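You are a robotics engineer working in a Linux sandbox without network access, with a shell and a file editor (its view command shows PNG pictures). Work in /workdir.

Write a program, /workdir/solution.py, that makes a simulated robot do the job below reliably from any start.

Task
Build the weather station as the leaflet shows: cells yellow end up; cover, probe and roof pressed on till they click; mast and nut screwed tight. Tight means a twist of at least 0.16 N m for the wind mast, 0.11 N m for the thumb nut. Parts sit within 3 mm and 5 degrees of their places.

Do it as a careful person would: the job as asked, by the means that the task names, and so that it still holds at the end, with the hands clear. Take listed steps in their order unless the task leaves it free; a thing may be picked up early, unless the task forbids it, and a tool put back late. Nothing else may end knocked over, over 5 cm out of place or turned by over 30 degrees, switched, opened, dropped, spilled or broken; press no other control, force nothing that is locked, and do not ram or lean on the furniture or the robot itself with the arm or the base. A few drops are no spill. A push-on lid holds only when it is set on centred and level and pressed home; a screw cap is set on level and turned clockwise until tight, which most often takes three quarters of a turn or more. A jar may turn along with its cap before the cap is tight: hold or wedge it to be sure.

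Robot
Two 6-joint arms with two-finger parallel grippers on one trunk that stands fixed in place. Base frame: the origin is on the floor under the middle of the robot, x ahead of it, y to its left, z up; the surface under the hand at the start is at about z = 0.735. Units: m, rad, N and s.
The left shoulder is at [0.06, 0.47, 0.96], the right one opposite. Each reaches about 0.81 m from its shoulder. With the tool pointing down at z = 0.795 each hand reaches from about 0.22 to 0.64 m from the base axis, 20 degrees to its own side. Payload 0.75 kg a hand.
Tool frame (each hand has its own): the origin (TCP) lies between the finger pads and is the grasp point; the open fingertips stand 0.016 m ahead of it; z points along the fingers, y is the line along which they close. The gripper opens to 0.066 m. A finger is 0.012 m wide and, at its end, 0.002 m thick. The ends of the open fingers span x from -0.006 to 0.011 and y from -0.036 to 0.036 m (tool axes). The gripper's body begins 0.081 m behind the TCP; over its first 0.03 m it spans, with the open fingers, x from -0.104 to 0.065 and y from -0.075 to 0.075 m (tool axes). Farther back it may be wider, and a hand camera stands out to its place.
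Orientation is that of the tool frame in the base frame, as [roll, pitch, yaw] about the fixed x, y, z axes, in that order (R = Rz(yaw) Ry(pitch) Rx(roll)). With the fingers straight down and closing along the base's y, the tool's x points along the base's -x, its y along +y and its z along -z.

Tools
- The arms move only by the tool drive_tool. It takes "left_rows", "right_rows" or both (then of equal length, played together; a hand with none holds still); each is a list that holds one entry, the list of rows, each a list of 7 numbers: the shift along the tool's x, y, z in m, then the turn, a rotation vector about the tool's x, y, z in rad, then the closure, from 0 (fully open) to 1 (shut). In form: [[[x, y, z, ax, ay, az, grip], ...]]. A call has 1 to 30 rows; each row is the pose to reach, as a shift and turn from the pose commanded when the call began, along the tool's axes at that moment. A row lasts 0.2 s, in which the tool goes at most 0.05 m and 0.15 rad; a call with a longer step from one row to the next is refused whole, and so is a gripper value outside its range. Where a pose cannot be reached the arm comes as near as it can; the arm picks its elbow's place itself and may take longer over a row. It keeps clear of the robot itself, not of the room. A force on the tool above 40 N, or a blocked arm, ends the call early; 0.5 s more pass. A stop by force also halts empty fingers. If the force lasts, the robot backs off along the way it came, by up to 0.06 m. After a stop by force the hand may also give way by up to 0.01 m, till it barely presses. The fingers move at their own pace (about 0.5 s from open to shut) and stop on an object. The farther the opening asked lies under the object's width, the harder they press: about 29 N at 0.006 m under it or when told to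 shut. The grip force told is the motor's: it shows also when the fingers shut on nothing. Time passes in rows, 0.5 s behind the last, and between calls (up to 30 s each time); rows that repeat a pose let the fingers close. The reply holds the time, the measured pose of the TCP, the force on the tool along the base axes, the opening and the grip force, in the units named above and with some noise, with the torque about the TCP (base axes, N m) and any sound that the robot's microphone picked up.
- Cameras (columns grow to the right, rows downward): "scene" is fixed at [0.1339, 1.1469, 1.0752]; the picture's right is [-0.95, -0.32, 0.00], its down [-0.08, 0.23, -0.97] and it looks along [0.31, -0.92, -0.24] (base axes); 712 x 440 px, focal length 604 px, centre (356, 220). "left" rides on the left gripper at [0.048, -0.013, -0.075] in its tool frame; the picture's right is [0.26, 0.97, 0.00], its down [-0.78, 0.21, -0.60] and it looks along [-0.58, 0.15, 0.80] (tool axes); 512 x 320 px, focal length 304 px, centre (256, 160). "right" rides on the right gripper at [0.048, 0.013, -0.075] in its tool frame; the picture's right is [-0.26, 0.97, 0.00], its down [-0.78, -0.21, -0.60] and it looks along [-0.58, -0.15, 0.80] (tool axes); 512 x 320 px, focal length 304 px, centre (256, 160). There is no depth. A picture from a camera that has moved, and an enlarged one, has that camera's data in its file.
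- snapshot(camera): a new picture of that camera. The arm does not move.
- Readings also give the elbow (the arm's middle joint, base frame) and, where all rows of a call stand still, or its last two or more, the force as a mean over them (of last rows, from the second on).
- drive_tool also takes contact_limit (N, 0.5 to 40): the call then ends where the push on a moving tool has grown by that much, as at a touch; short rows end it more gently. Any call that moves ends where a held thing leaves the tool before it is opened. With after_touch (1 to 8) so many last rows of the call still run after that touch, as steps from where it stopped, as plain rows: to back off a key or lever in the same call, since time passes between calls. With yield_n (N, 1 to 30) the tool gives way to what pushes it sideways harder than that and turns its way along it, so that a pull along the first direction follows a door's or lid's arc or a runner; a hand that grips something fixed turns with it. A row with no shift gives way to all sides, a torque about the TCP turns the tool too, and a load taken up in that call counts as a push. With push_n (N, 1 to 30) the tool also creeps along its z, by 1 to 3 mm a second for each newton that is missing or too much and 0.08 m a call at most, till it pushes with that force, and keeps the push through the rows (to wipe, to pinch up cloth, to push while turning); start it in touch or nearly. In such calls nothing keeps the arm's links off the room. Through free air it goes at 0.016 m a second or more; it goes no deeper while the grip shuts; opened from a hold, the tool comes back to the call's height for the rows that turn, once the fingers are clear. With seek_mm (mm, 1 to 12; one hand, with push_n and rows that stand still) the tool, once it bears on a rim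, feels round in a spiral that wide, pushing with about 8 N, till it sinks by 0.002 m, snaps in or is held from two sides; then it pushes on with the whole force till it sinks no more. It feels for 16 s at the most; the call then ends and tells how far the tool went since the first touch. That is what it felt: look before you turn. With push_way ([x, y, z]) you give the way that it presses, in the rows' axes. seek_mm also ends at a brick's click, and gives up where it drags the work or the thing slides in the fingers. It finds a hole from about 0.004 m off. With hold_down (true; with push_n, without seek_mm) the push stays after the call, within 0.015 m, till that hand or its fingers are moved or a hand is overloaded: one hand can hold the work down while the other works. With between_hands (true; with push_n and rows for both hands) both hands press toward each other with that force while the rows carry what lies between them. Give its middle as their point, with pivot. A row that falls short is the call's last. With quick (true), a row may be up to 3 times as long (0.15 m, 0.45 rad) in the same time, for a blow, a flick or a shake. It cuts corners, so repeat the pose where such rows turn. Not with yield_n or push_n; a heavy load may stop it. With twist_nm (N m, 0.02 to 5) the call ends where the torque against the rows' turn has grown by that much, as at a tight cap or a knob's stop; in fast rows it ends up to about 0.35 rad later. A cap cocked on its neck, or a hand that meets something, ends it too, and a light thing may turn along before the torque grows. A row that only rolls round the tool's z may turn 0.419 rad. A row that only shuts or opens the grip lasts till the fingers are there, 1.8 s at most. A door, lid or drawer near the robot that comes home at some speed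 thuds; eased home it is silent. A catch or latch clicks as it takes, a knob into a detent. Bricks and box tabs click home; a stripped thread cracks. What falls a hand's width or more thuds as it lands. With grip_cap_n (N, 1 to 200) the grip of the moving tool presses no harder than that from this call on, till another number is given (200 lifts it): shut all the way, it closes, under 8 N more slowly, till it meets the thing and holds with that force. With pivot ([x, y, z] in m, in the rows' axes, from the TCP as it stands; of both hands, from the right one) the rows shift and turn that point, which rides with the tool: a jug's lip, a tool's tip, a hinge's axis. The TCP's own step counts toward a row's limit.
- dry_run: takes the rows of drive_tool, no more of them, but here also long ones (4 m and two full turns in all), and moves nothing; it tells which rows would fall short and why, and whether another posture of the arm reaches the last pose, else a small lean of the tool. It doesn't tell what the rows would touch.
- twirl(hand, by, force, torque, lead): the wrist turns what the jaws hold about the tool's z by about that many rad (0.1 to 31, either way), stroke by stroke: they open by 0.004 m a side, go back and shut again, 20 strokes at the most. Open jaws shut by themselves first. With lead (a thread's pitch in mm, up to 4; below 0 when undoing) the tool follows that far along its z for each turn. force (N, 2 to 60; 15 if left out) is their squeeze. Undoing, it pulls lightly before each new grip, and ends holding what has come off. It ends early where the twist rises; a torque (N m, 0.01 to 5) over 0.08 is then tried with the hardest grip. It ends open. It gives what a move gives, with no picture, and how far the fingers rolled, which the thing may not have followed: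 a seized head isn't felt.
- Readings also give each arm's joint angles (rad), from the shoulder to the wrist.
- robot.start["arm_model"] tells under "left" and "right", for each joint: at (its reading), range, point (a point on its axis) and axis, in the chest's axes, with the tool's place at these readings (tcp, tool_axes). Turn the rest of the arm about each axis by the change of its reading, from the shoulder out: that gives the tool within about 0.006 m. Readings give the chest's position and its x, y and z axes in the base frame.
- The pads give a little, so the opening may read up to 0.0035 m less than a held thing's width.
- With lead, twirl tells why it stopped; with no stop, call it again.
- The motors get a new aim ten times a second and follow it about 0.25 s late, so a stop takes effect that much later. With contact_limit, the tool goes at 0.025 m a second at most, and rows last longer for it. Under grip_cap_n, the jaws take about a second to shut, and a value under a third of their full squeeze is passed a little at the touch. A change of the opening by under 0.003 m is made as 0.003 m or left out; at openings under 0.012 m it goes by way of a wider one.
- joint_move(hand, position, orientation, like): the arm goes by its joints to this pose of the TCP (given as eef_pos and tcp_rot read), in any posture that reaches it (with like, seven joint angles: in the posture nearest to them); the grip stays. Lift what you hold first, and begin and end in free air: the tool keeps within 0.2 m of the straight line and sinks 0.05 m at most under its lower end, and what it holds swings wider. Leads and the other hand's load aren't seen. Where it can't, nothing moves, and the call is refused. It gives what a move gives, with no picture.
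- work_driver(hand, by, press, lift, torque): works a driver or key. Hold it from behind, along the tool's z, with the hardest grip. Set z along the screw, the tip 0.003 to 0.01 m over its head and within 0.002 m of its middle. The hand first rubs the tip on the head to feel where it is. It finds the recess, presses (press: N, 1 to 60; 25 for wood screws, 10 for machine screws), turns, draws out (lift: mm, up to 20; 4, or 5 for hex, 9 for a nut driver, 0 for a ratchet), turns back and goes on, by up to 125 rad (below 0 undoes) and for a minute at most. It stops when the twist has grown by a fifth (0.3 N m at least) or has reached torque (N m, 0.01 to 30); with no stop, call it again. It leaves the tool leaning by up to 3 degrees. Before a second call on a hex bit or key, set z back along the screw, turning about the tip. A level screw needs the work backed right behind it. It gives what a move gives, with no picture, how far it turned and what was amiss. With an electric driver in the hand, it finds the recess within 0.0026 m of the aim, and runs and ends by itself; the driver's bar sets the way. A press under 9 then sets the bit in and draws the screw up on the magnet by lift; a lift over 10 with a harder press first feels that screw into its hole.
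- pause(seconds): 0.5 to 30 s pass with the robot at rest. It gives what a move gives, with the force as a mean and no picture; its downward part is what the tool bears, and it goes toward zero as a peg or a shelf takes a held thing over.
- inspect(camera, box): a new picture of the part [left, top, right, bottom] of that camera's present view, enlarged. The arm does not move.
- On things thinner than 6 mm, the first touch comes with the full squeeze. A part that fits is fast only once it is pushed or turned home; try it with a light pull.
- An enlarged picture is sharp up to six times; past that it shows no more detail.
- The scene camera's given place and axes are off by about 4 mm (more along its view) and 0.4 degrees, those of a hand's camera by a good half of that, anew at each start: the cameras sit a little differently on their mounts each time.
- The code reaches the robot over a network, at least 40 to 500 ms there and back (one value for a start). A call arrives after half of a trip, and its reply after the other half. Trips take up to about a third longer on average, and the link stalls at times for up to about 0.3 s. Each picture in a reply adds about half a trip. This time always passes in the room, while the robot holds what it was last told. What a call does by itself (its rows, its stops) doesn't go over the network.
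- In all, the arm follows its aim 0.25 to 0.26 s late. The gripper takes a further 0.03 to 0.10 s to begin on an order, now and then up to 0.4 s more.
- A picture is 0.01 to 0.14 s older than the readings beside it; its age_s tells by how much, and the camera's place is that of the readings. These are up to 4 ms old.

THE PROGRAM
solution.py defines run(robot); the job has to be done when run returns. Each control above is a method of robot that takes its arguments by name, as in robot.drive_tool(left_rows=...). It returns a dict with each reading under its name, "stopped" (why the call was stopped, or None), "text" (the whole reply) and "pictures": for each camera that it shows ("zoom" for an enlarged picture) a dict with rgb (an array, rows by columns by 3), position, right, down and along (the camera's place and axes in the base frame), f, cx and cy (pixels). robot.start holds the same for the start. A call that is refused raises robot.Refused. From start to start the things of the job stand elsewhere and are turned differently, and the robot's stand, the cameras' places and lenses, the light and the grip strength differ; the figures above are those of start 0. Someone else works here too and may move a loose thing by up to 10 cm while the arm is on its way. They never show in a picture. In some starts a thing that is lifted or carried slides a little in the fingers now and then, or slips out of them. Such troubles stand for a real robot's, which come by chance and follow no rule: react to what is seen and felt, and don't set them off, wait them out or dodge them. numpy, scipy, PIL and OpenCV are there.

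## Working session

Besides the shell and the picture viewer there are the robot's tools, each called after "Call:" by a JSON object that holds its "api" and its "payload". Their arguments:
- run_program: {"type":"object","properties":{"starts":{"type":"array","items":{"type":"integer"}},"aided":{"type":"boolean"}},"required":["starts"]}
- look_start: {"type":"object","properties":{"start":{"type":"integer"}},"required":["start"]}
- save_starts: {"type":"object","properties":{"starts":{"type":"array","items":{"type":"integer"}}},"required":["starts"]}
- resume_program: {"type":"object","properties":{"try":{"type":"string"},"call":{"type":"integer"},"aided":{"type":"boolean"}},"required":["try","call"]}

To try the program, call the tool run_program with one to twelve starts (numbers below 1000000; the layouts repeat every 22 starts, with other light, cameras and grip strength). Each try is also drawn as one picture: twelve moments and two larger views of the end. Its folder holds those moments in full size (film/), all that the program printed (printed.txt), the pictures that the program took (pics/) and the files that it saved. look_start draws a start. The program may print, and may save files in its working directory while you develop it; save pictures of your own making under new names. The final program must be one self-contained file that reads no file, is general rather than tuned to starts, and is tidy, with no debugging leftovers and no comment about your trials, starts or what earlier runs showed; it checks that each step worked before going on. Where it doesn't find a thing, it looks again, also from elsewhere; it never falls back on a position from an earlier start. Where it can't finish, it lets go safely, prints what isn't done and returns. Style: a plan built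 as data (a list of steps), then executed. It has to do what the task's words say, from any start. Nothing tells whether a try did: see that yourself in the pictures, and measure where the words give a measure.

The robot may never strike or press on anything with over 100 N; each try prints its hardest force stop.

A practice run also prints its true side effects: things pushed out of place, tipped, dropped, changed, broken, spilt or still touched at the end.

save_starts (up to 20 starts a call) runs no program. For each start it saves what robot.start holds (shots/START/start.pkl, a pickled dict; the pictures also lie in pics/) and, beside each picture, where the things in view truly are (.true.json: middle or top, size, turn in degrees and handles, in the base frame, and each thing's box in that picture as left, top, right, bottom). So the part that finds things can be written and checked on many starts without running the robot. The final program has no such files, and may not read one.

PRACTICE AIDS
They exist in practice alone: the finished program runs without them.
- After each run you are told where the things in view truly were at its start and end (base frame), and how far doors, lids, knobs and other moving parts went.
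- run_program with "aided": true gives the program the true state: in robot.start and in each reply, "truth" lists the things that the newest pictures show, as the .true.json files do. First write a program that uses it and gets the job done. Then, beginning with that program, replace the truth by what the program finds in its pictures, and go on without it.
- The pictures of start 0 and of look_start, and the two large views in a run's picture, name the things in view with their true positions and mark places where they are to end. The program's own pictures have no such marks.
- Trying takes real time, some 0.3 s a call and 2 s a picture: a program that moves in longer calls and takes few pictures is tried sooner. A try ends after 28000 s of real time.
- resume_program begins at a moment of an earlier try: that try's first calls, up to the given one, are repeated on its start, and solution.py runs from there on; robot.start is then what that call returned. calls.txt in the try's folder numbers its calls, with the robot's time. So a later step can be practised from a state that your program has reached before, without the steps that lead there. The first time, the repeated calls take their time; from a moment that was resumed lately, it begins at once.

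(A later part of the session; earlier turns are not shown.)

```bash
cd /workdir && wc -l src/*.py dev/*.py && cat src/a_base.py src/b_shapes.py
```

```text
   175 src/a_base.py
   173 src/b_shapes.py
   224 src/c_fit.py
   133 src/d_calib.py
   275 src/e_search.py
   163 src/f_arm.py
    97 src/g_room.py
   172 src/h_grasp.py
   171 src/i_bench.py
    34 src/j_plan.py
   140 src/k_build.py
     7 dev/build.py
    23 dev/cal.py
    22 dev/col.py
    15 dev/crop.py
    18 dev/dbg.py
    13 dev/dbg2.py
    14 dev/det.py
    24 dev/e1.py
    30 dev/e2.py
    37 dev/e3.py
     7 dev/e4.py
    15 dev/e5.py
    35 dev/fing.py
    42 dev/fit1.py
    59 dev/found.py
    17 dev/fr.py
     9 dev/fr2.py
    18 dev/grip.py
    58 dev/harness.py
    14 dev/kin.py
    19 dev/lib.py
    28 dev/lib0.py
    23 dev/ortho.py
    17 dev/own.py
    16 dev/plan.py
    79 dev/sfm.py
   108 dev/shapefit.py
    10 dev/sheet.py
    13 dev/show.py
    20 dev/t_exp.py
     2 dev/t_stock.py
    16 dev/why.py
  2585 total
"""Builds the weather station of the leaflet with two arms.

The hands first survey the table; the same pictures calibrate both arms.  Every
part is a small solid model that is fitted to the pictures, whether it lies on
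the table, sits in a hand or is already in place.  PLAN lists the steps.

Poses are 4x4 matrices in the calibrated base frame; units are m, rad, N and s.
"""
import functools
import itertools
import math
from dataclasses import dataclass, field

import cv2
import numpy as np
from scipy import ndimage
from scipy.spatial import ConvexHull, cKDTree
from scipy.spatial.transform import Rotation

MM = 0.001
DEG = math.pi / 180
UP = np.array([0.0, 0.0, 1.0])
HANDS = ("left", "right")


class Trouble(Exception):
    """A step did not work out; the message says why."""


# ------------------------------------------------------------------ geometry

def rot_x(a):
    c, s = math.cos(a), math.sin(a)
    return np.array([[1, 0, 0], [0, c, -s], [0, s, c]])


def rot_y(a):
    c, s = math.cos(a), math.sin(a)
    return np.array([[c, 0, s], [0, 1, 0], [-s, 0, c]])


def rot_z(a):
    c, s = math.cos(a), math.sin(a)
    return np.array([[c, -s, 0], [s, c, 0], [0, 0, 1]])


def rot(vector):
    return cv2.Rodrigues(np.asarray(vector, float))[0]


def rotvec(matrix):
    return Rotation.from_matrix(matrix).as_rotvec()


def pose(position=(0, 0, 0), rotation=None):
    T = np.eye(4)
    T[:3, 3] = position
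    if rotation is not None:
        T[:3, :3] = rotation
    return T


def inv(T):
    return pose(-T[:3, :3].T @ T[:3, 3], T[:3, :3].T)


def apply(T, points):
    return np.asarray(points) @ T[:3, :3].T + T[:3, 3]


def shifted(T, shift):
    return pose(T[:3, 3] + shift, T[:3, :3])


def turned(T, vector, about):
    """T turned by a rotation vector about a point."""
    R = rot(vector)
    return pose(about + R @ (T[:3, 3] - about), R @ T[:3, :3])


def between(A, B, share):
    turn = rotvec(B[:3, :3] @ A[:3, :3].T)
    return pose(A[:3, 3] + share * (B[:3, 3] - A[:3, 3]), rot(share * turn) @ A[:3, :3])


def difference(A, B):
    """The shift and the turn that lead from pose A to pose B."""
    return np.r_[B[:3, 3] - A[:3, 3], rotvec(B[:3, :3] @ A[:3, :3].T)]


def norm(v):
    return float(np.linalg.norm(v))


def unit(v):
    return np.asarray(v, float) / max(norm(v), 1e-12)


def swing(a, b):
    """The shortest rotation vector that takes direction a to direction b."""
    axis = np.cross(a, b)
    if norm(axis) < 1e-9:
        axis = np.cross(a, [0.6, 0.8, 0.0]) if np.dot(a, b) < 0 else axis
    return unit(axis) * math.atan2(norm(np.cross(a, b)), np.dot(a, b))


def wrap(angle):
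    return (angle + math.pi) % (2 * math.pi) - math.pi


def heading(v):
    return math.atan2(v[1], v[0])


def lean(T):
    """The angle between a pose's z axis and the vertical."""
    return math.acos(np.clip(T[2, 2], -1, 1))


def pointing(azimuth, tilt=0.0, roll=0.0):
    """Tool axes: fingers down, then tipped by `tilt` toward `azimuth`."""
    return rot_z(azimuth) @ rot_y(math.pi - tilt) @ rot_z(roll)


def skew(v):
    S = np.zeros(v.shape[:-1] + (3, 3))
    S[..., 0, 1], S[..., 0, 2], S[..., 1, 2] = -v[..., 2], v[..., 1], -v[..., 0]
    return S - np.swapaxes(S, -1, -2)


# ---------------------------------------------------------------- kinematics

UPPER_ARM, FOREARM, WRIST, ELBOW_OFFSET = 0.30594, 0.3, 0.1997, 0.1974
# The part of each joint's range that is used; it keeps off the singular postures.
JOINT_LOW = np.array([-2.4, -1.2, 0.30, -2.3, 0.20, -2.95])
JOINT_HIGH = np.array([2.4, 1.19, 2.7, 2.3, 2.12, 2.95])
FULL_OPENING = 0.066


def arm_points(shoulder, q):
    """Elbow, wrist centre and forearm axes at joint angles q."""
    A, upper, fore = rot_z(q[0]), q[1] + ELBOW_OFFSET, q[1] + q[2]
    elbow = shoulder + UPPER_ARM * A @ [math.sin(upper), 0, math.cos(upper)]
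    wrist = elbow + FOREARM * A @ [math.sin(fore), 0, math.cos(fore)]
    return elbow, wrist, A @ rot_y(fore)


def forward(shoulder, q):
    _, wrist, R = arm_points(shoulder, q)
    R = R @ rot_z(q[3]) @ rot_y(q[4]) @ rot_z(q[5])
    return pose(wrist + WRIST * R[:, 2], R)


def inverse(shoulder, T):
    """Elbow-up joint angles; beyond its reach the arm comes out straight."""
    x, y, z = T[:3, 3] - WRIST * T[:3, 2] - shoulder
    out, span = math.hypot(x, y), math.sqrt(x * x + y * y + z * z)
    cosine = (UPPER_ARM ** 2 + span ** 2 - FOREARM ** 2) / (2 * UPPER_ARM * span)
    upper = math.atan2(out, z) - math.acos(max(-1.0, min(1.0, cosine)))
    fore = math.atan2(out - UPPER_ARM * math.sin(upper), z - UPPER_ARM * math.cos(upper))
    base = math.atan2(y, x)
    M = (rot_z(base) @ rot_y(fore)).T @ T[:3, :3]
    return np.array([base, upper - ELBOW_OFFSET, fore - upper + ELBOW_OFFSET,
                     math.atan2(M[1, 2], M[0, 2]), math.acos(max(-1.0, min(1.0, M[2, 2]))),
                     math.atan2(M[2, 1], -M[2, 0])])


def joint_margin(q):
    return float(min((q - JOINT_LOW).min(), (JOINT_HIGH - q).min()))


def camera_pose(picture):
    axes = np.array([picture["right"], picture["down"], picture["along"]], float).T
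    u, _, vt = np.linalg.svd(axes)
    return pose(picture["position"], u @ vt)


# -------------------------------------------------------------------- shapes

class Piece:
    """A convex solid, or (with `facing`) a flat mark seen from that side only."""

    def __init__(self, points, colour, facing=None):
        self.points, self.colour, self.facing = np.asarray(points, float), colour, facing
        self.middle = (self.points.min(0) + self.points.max(0)) / 2
        self.radius = np.linalg.norm(self.points - self.middle, axis=1).max()
        if facing is None:
            self.hull = ConvexHull(self.points)
            self.planes = np.unique(np.round(self.hull.equations, 6), axis=0)

    def entry(self, origin, rays):
        """How far along each ray the solid begins; infinite where the ray misses it."""
        slope = rays @ self.planes[:, :3].T
        slope[np.abs(slope) < 1e-12] = 1e-12
        depth = -(self.planes[:, :3] @ origin + self.planes[:, 3]) / slope
        near, far = np.where(slope < 0, depth, 0).max(1), np.where(slope > 0, depth, np.inf).min(1)
        return np.where(near < far, near, np.inf)

    def distance(self, points):
        return (points @ self.planes[:, :3].T + self.planes[:, 3]).max(-1)

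    def skin(self, spacing):
        """Points spread over the surface."""
        points = []
        for a, b, c in self.points[self.hull.simplices]:
            n, m = (math.ceil(norm(side) / spacing) + 1 for side in (b - a, c - a))
            u, v = np.meshgrid(np.linspace(0, 1, n), np.linspace(0, 1, m))
            inside = u + v <= 1 + 1e-9
            points.append(a + np.outer(u[inside], b - a) + np.outer(v[inside], c - a))
        points = np.vstack(points)
        return points[np.unique(np.round(points / spacing), axis=0, return_index=True)[1]]


def circle(radius, z, sides=40):
    a = np.linspace(0, 2 * math.pi, sides, endpoint=False)
    return np.c_[radius * np.cos(a), radius * np.sin(a), np.full(sides, z)]


def lathe(colour, *profile, at=(0, 0, 0), axes=np.eye(3), sides=40):
    """A turned piece from (radius, height) pairs; all in mm."""
    return Piece((np.vstack([circle(r, z, sides) for r, z in profile]) @ axes.T + at) * MM, colour)


def block(colour, xs, ys, zs, axes=np.eye(3)):
    return Piece(np.array(list(itertools.product(xs, ys, zs))) @ axes.T * MM, colour)


def loft(colour, *layers):
    """A piece through rectangles, each given as (height, x range, y range) in mm."""
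    return Piece(np.array([(x, y, z) for z, xs, ys in layers for x in xs for y in ys]) * MM, colour)


def rounded(colour, half_x, half_y, corner, *profile):
    """A box with round corners from (inset, height) pairs in mm."""
    rings = [circle(corner - inset, z, 16) @ rot_z(11.25 * DEG) for inset, z in profile]
    return Piece(np.vstack([c + np.sign(c) * [half_x - corner, half_y - corner, 0] for c in rings]) * MM, colour)


def hole(radius, z, at=(0, 0, 0), facing=1):
    return Piece((circle(radius, z, 24) + at) * MM, "shade", facing * UP)


class Shape:
    def __init__(self, *pieces):
        self.pieces = pieces
        self.solids = [p for p in pieces if p.facing is None]
        self.points = np.vstack([p.points for p in self.solids])
        self.middle = (self.points.min(0) + self.points.max(0)) / 2
        self.radius = np.linalg.norm(self.points - self.middle, axis=1).max()
        self.height = self.points[:, 2].max()

    def skin(self):
        return np.vstack([p.skin(3 * MM if p.radius < 0.1 else p.radius / 25) for p in self.solids])

    def distance(self, points):
        """How far points lie outside the shape (rather too little); below zero inside."""
        return np.min([p.distance(points) for p in self.solids], 0)


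def rotor_pieces():
    yield from (lathe("black", (10.8, 0), (10.8, 30)), hole(4.6, 30))
    cup = [(13.2 * math.cos(a), 13.2 * math.sin(a) - 1.2) for a in np.radians([0, 20, 40, 60, 78])]
    for A in (rot_z(k * 120 * DEG) for k in range(3)):
        yield block("black", (9, 39), (-1.7, 1.7), (12.1, 15.5), A)
        yield lathe("black", *cup, at=A @ [50.1, 0, 13.8], axes=A @ rot_x(90 * DEG), sides=20)


def vane_pieces():
    fin = ((-51.7, 0.7), (-51.7, 12.6), (-68.6, 39), (-88, 39), (-81.7, 0.7))
    return (lathe("red", (11, 0), (11, 22.7)), hole(4.6, 22.7),
            block("red", (-51.7, 43.1), (-2.2, 2.2), (2.2, 6.7)),
            lathe("steel", (2.2, 43.1), (4.8, 47.1), (4.8, 59.7), (0.5, 78),
                  at=(0, 0, 4.5), axes=rot_y(90 * DEG), sides=16),
            Piece(np.array([(x, y, z) for x, z in fin for y in (-1, 1)]) * MM, "red"))


# The sockets' places along the base, in mm.
TEMP, HOLDER, WIND, RAIN, CELL_STEP = -110, -35, 35, 110, 9.27

# Each shape stands upright on its origin.
SHAPES = {
    "cell": Shape(lathe("black", (7, 0), (7, 35)), lathe("yellow", (7, 35), (7, 47.6))),
    "cover": Shape(rounded("blue", 23.3, 13.7, 3, (0, 0), (0, 53), (1.5, 55))),
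    "probe": Shape(lathe("red", (6.8, 0), (6.8, 70), (5.3, 72))),
    "louvre": Shape(lathe("white", (26, 0), (26, 8.1), (9, 13)), hole(7.5, 13)),
    "roof": Shape(lathe("blue", (26, 0), (26, 11), (20, 14.5), (11, 18), (2, 19))),
    "tube": Shape(lathe("grey", (17, 0), (17, 70))),
    "funnel": Shape(lathe("black", (13.5, 0), (13.5, 8.5)),
                    lathe("black", (17.7, 8.5), (17.7, 13), (26, 21.5), (26, 31))),
    "mast": Shape(lathe("black", (13.8, 10), (13.8, 26)), lathe("steel", (9, 26), (9, 97.5)),
                  lathe("steel", (4, 97.5), (4, 167), (3, 170))),
    "rotor": Shape(*rotor_pieces()),
    "ring": Shape(lathe("white", (10.2, 0), (11, 0.8), (11, 7.2), (10.2, 8)), hole(4.3, 8)),
    "vane": Shape(*vane_pieces()),
    "nut": Shape(lathe("blue", (13, 0), (13, 13.2), (11, 16))),
    "base": Shape(rounded("grey", 150, 42.4, 4, (0, 0), (0, 24), (2, 26)),
                  lathe("black", (14.8, 26), (14.8, 37.5), at=(TEMP, 0, 0)), hole(3, 37.5, (TEMP, 0, 0)),
                  block("black", (HOLDER - 19.5, HOLDER + 19.5), (-10.3, 10.3), (26, 60)),
                  hole(7.25, 60, (HOLDER - CELL_STEP, 0, 0)), hole(7.25, 60, (HOLDER + CELL_STEP, 0, 0)),
                  lathe("black", (14.8, 26), (14.8, 37.5), at=(WIND, 0, 0)), hole(3.9, 37.5, (WIND, 0, 0)),
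                  lathe("black", (21.4, 26), (21.4, 43.5), at=(RAIN, 0, 0))),
    # The mat and what belongs to it share one origin, under the base's middle.
    "mat": Shape(block("mat", (-430, 430), (-150, 150), (-9, 0))),
    "rack": Shape(block("wood", (-337, -193), (71, 109), (0, 19))),
    "stand": Shape(block("wood", (208, 242), (-17, 17), (0, 15))),
    "peg": Shape(lathe("wood", (3.5, 0), (3.5, 14), at=(176, 105, 0), sides=8)),
    "leaflet": Shape(loft("paper", (-9, (-235, 235), (168, 337)), (270, (-235, 235), (329, 337)))),
}
MAT_THICKNESS = 9 * MM
# Parts that may stand in a holder on the mat: the holder, and the part's place there in mm.
HOMES = {"probe": ("rack", (-215, 90, 6)), "mast": ("stand", (225, 0, 5)), "vane": ("peg", (176, 105, 0))}
HOLDERS = [holder for holder, _ in HOMES.values()]

FINGER_TIP = ((16, (-1.1, 8.8), (0, 1.7)), (-44, (-21.8, 20.6), (5.4, 28.5)))
FINGER_ROOT = ((-41, (-20, 20), (5, 27)), (-48, (-22, 28), (5, 31)), (-56, (-24, 31), (5.5, 34)),
               (-66, (-24, 30), (6, 37)), (-82, (-22, 20), (7, 42)))
HAND_BODY = (block("black", (-20, 22), (-75, 75), (-112, -80)),
             block("black", (-35, 35), (-35, 35), (-235, -105)),
             loft("black", (-85, (-104, -60), (-23, 23)), (-140, (-112, -20), (-23, 23))),
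             loft("black", (-70, (40, 66), (-30, 30)), (-100, (20, 66), (-30, 30))))
LIMB = Shape(block("black", (-36, 36), (-36, 36), (-30, 330)))


def fingers(colour, width, *lofts):
    """Both fingers' pieces at an opening in mm."""
    return [loft(colour, *[(z, xs, [side * (y + width / 2) for y in ys]) for z, xs, ys in layers])
            for layers in lofts for side in (1, -1)]


@functools.cache
def hand_shape(width):
    """The gripper in its tool frame at an opening in whole mm."""
    return Shape(*fingers("black", width, FINGER_TIP, FINGER_ROOT), *HAND_BODY)


class Thing:
    """A shape at a pose T."""

    def __init__(self, kind, T, shape=None):
        self.kind, self.T, self.shape = kind, T, shape or SHAPES[kind]

    @property
    def middle(self):
        return apply(self.T, self.shape.middle)

    def at(self, T):
        return Thing(self.kind, T, self.shape)
```

```bash
cd /workdir && cat src/f_arm.py src/g_room.py
```

```text
# ---------------------------------------------------------------------- arms

ROW_SHIFT, ROW_TURN, MOST_ROWS = 0.045, 0.14, 30


def limb(start, end):
    return Thing("limb", pose(start, rot(swing(UP, unit(end - start)))), LIMB)


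class Arm:
    """One arm with its hand, its camera and the part that it holds."""

    def __init__(self, robot, name):
        start = robot.start
        self.robot, self.name, self.side = robot, name, 1 if name == "left" else -1
        self.shoulder = np.add(start["arm_model"][name]["point"][1], start["chest position"])
        self.errors = np.zeros(12)      # joint offsets, then the camera's shift and turn on its mount
        self.closure, self.load, self.grip = 0.0, None, None
        self.take(start)
        self.aim, self.bias, self.looseness = self.read, np.zeros(6), np.ones(6)
        picture = start["pictures"][name]
        self.mount = self.given_mount = inv(self.read) @ camera_pose(picture)
        self.lens, self.frame = picture["f"], np.array(np.shape(picture["rgb"])[1::-1])
        self.gain = np.ones(3, np.float32)

    def take(self, reply):
        rotation = Rotation.from_euler("xyz", reply[f"{self.name}_tcp_rot"]).as_matrix()
        self.read, self.width = pose(reply[f"{self.name}_eef_pos"], rotation), reply[f"{self.name}_width"]
        self.force, self.torque = np.array(reply[f"{self.name}_ft_force"]), np.array(reply[f"{self.name}_torque"])
        if self.load:
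            self.load.T = self.hand @ self.grip

    @property
    def q(self):
        return inverse(self.shoulder, self.read) + self.errors[:6]

    @property
    def hand(self):
        return forward(self.shoulder, self.q)

    def hold(self, thing):
        """Notes that the hand holds this thing where it now is, or nothing."""
        self.load, self.grip = thing, thing and inv(self.hand) @ thing.T

    def body(self, q=None):
        q = self.q if q is None else q
        elbow, wrist, _ = arm_points(self.shoulder, q)
        return [Thing("hand", forward(self.shoulder, q), hand_shape(round(self.width / MM))),
                limb(elbow, wrist), limb(self.shoulder, elbow)]

    def joints(self, T):
        """The joint angles for a pose of the hand, or None if it is out of range."""
        q = inverse(self.shoulder, T)
        return q if min(joint_margin(q), joint_margin(q - self.errors[:6]) + 0.05) > 0 else None

    # Moving

    def play(self, aims, **options):
        """Sends commanded poses as rows; returns the last reply."""
        for first in range(0, len(aims), MOST_ROWS):
            batch = aims[first:first + MOST_ROWS]
            steps = [inv(self.aim) @ T for T in batch]
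            rows = [[*map(float, S[:3, 3]), *map(float, rotvec(S[:3, :3])), self.closure] for S in steps]
            reply = self.robot.drive_tool(**{f"{self.name}_rows": [rows]}, **options)
            self.take(reply)
            self.aim = batch[-1]
            if reply["stopped"] or "push_n" in options:
                self.aim, self.bias = self.read, np.zeros(6)
                break
        return reply

    def slack(self, q):
        """Each joint's usual sag, and half of its backlash."""
        reach = norm((forward(self.shoulder, q)[:3, 3] - self.shoulder)[:2])
        return np.array([0, 0.02 - 0.052 * reach, 0.002, 0, 0, 0]), np.array([0.003, 0.026 * reach, 0.005, 0, 0, 0])

    def rows_for(self, path, pace):
        """Commanded poses that lead through joint waypoints, and the way that each joint last turns."""
        here, commands = self.q, [inverse(self.shoulder, self.aim)]
        lead = commands[0] - here
        for a, b in zip([here] + path, path):
            way = np.sign(b - a) * (np.abs(b - a) > 0.001)
            for q in (a, b):
                sag, backlash = self.slack(q)
                lead = np.where(way, sag + way * backlash * self.looseness + self.bias - self.errors[:6], lead)
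                if q is b or np.abs(q + lead - commands[-1]).max() > 0.006:
                    commands.append(q + lead)
        aims = []
        for a, b in zip(commands, commands[1:]):
            for count in itertools.count(1):
                poses = [forward(self.shoulder, q) for q in np.linspace(a, b, count + 1)]
                steps = np.array([difference(A, B) for A, B in zip(poses, poses[1:])]).reshape(-1, 2, 3)
                if (np.linalg.norm(steps, axis=2) < pace * np.array([ROW_SHIFT, ROW_TURN])).all():
                    break
            aims += poses[1:]
        return aims, way

    def follow(self, path, pace=1.0, free=True, **options):
        """Moves through joint waypoints; in free air, what is missed teaches the arm its slack."""
        aims, way = self.rows_for(path, pace)
        reply = self.play(aims + aims[-1:], **options)
        if free and reply["stopped"]:
            raise Trouble(f"the {self.name} arm was stopped: {reply['stopped']}")
        if free:
            miss = np.clip(path[-1] - self.q, -0.02, 0.02) * np.abs(way)
            self.bias += miss * [0.6, 0.7, 0.6, 0.4, 0.4, 0.4]
            self.looseness = np.clip(self.looseness + 0.1 * way * miss / (self.slack(self.q)[1] + 0.002), 0.3, 1.8)
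        return reply

    def line(self, T, start=None):
        """Joint waypoints that take the hand straight to a pose."""
        start = self.hand if start is None else start
        step = difference(start, T)
        count = math.ceil(max(norm(step[:3]) / 0.012, norm(step[3:]) / 0.06, 1e-3))
        return [inverse(self.shoulder, between(start, T, (k + 1) / count)) for k in range(count)]

    def slide(self, T, pace=0.3, **options):
        return self.follow(self.line(T), pace, **options)

    def settle(self, T, point, tolerance, tries=6):
        """Corrects the hand until a point that rides with it is within a tolerance (x, y, z) of its place."""
        for _ in range(tries):
            if norm((apply(T, point) - apply(self.hand, point)) / tolerance) < 1:
                break
            self.slide(T)
        return apply(T, point) - apply(self.hand, point)

    def open_to(self, width, **options):
        self.closure = float(np.clip(1 - width / FULL_OPENING, 0, 1))
        return self.play([self.aim] * 2, **options)

    # Looking

    def camera_at(self, q, errors):
        return forward(self.shoulder, q + errors[:6]) @ pose(errors[6:9], rot(errors[9:])) @ self.mount

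    @property
    def true_mount(self):
        return pose(self.errors[6:9], rot(self.errors[9:])) @ self.mount

    def look(self, middle=None, radius=None):
        """A new picture; if a ball is given, enlarged to show that ball."""
        if middle is None:
            picture = self.robot.snapshot(camera=self.name)["pictures"][self.name]
        else:
            x, y, z = apply(inv(self.hand @ self.true_mount), middle)
            half = np.clip(radius / max(z, 0.02) * self.lens / self.frame[1], 1 / 12, 1 / 2) * self.frame
            centre = np.clip(np.array([x, y]) / max(z, 0.02) * self.lens + self.frame / 2, half, self.frame - half)
            box = [int(round(edge)) for edge in np.r_[centre - half, centre + half]]
            picture = self.robot.inspect(camera=self.name, box=box)["pictures"]["zoom"]
        q = inverse(self.shoulder, camera_pose(picture) @ inv(self.given_mount))
        view = View(picture["rgb"], picture["f"], (picture["cx"], picture["cy"]), np.eye(4), self, q)
        self.finish(view)
        return view

    def finish(self, view):
        """Gives a view its calibrated pose and colours, and masks the hand's own fingers."""
        view.T = self.true_mount
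        own = [piece.points for piece in hand_shape(round(self.width / MM)).solids[:4]]
        view.free = ~view.cover(own, 3 * view.f / self.lens)
        view.T, view.gain = self.camera_at(view.q, self.errors), self.gain


# ------------------------------------------------------------- keeping clear

# How far the fingertips, finger roots and parts of the gripper's body keep off things.
HAND_MARGINS = np.array([1.2, 1.2, 4, 4, 7, 9, 7, 4]) * MM
TRAVEL_MARGIN, ARM_MARGIN, CUBE = 16 * MM, 22 * MM, 30 * MM
TRUNK = Shape(block("black", (0, 220), (-700, 700), (735, 850)),
              *[lathe("black", (140, 850), (140, 930), at=(60, y, 0), sides=12) for y in (470, -470)])


class Room:
    """What one arm has to keep clear of: points on things, and the ground under them."""

    def __init__(self, arm, mat, things, other=None):
        self.arm, self.mat = arm, mat
        x, y = mat.shape.points[:, :2].max(0)
        corners = np.array([(x, y, 0), (-x, y, 0), (-x, -y, 0), (x, -y, 0), (x, y, 0)])
        rim = np.vstack([np.linspace(a, b, 200) for a, b in zip(corners, corners[1:])])
        clouds = [(apply(mat.T, rim), 0), (TRUNK.skin, 0)] + [(apply(t.T, t.shape.skin), 0) for t in things]
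        clouds += [(apply(t.T, t.shape.skin[::4]), ARM_MARGIN) for t in (other.body() if other else ())]
        self.points = np.vstack([points for points, _ in clouds])
        self.padding = np.concatenate([np.full(len(points), padding) for points, padding in clouds])
        cubes = np.floor(self.points / CUBE).astype(int)
        _, first, number = np.unique(cubes @ [1, 1000, 1000000], return_index=True, return_inverse=True)
        self.centres = (cubes[first] + 0.5) * CUBE
        self.members = np.split(np.argsort(number), np.cumsum(np.bincount(number))[:-1])
        self.reaches = np.array([0.87 * CUBE + self.padding[m].max() for m in self.members])

    def gap(self, piece, T, horizon, ground=True):
        """How far a solid is from everything, up to the horizon."""
        normals = T[:3, :3] @ piece.planes[:, :3].T
        offsets = piece.planes[:, 3] - T[:3, 3] @ normals
        gap = min(horizon, heights_over_ground(apply(T, piece.points), self.mat).min()) if ground else horizon
        near = np.flatnonzero(np.linalg.norm(self.centres - apply(T, piece.middle), axis=1)
                              < piece.radius + self.reaches + gap)
        near = near[(self.centres[near] @ normals + offsets).max(1) < self.reaches[near] + gap]
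        if len(near):
            index = np.concatenate([self.members[k] for k in near])
            gap = min(gap, ((self.points[index] @ normals + offsets).max(1) - self.padding[index]).min())
        return gap

    def spare(self, q, width, enough, load=None, grip=None, low=False):
        """The room that hand, forearm and load have beyond their margins, up to `enough`.

        With `low`, the fingertips may come down to the ground.
        """
        T, (elbow, wrist, _) = forward(self.arm.shoulder, q), arm_points(self.arm.shoulder, q)
        solids = [(piece, T, margin) for piece, margin in zip(hand_shape(round(width / MM)).solids, HAND_MARGINS)]
        solids.append((LIMB.solids[0], limb(elbow, wrist).T, 10 * MM))
        solids += [(piece, T @ grip, 0.0) for piece in (load.shape.solids if load else ())]
        for k, (piece, place, margin) in enumerate(solids):
            enough = min(enough, self.gap(piece, place, enough + margin + 1e-9, k > 1 or not low) - margin)
            if enough < 0:
                break
        return enough

    def route(self, goal, chance):
        """Joint waypoints from where the arm is to the goal, or None."""
        arm, start = self.arm, self.arm.q
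        places = lambda q: np.array([forward(arm.shoulder, q)[:3, 3], *arm_points(arm.shoulder, q)[:2]])
        spare = lambda q: self.spare(q, arm.width, TRAVEL_MARGIN, arm.load, arm.grip)
        ends = [(places(q)[0], min(spare(q), TRAVEL_MARGIN) - 3 * MM) for q in (start, goal)]

        def clear(q):
            need = min(room + 0.12 * norm(places(q)[0] - end) for end, room in ends)
            return spare(q) >= min(need, TRAVEL_MARGIN - 1e-6)

        def joined(a, b):
            count = 2 + int(np.abs(b - a) @ [0.7, 0.7, 0.5, 0.15, 0.2, 0.1] / 0.02)
            shares = np.linspace(0, 1, count + 1)[1:-1]
            return all(clear(a + share * (b - a)) for share in sorted(shares, key=lambda s: (s * 4.1) % 1))

        def raised(q):
            T = forward(arm.shoulder, q)
            lifts = [UP * up - T[:3, 2] * back for up, back in ((0.04, 0), (0.03, 0.04), (0.09, 0.03), (0.15, 0.06))]
            return [via for via in (arm.joints(shifted(T, lift)) for lift in lifts) if via is not None]

        def random_vias():
            for _ in range(60):
                q = start + chance.uniform(0, 1) * (goal - start) + chance.normal(0, 0.25, 6)
                T = forward(arm.shoulder, q)
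                T[2, 3] = chance.uniform(0.92, 1.15)
                yield from (via for via in [arm.joints(T)] if via is not None)

        if joined(start, goal):
            return [goal]
        trees = [[start]], [[goal]]
        for via in itertools.chain(raised(start), raised(goal), random_vias()):
            if not clear(via):
                continue
            links = [next((path + [via] for path in tree[:12] if joined(path[-1], via)), None) for tree in trees]
            if all(links):
                return links[0][1:] + links[1][-2::-1]
            for tree, link in zip(trees, links):
                tree += [link] if link else []
        return None
```

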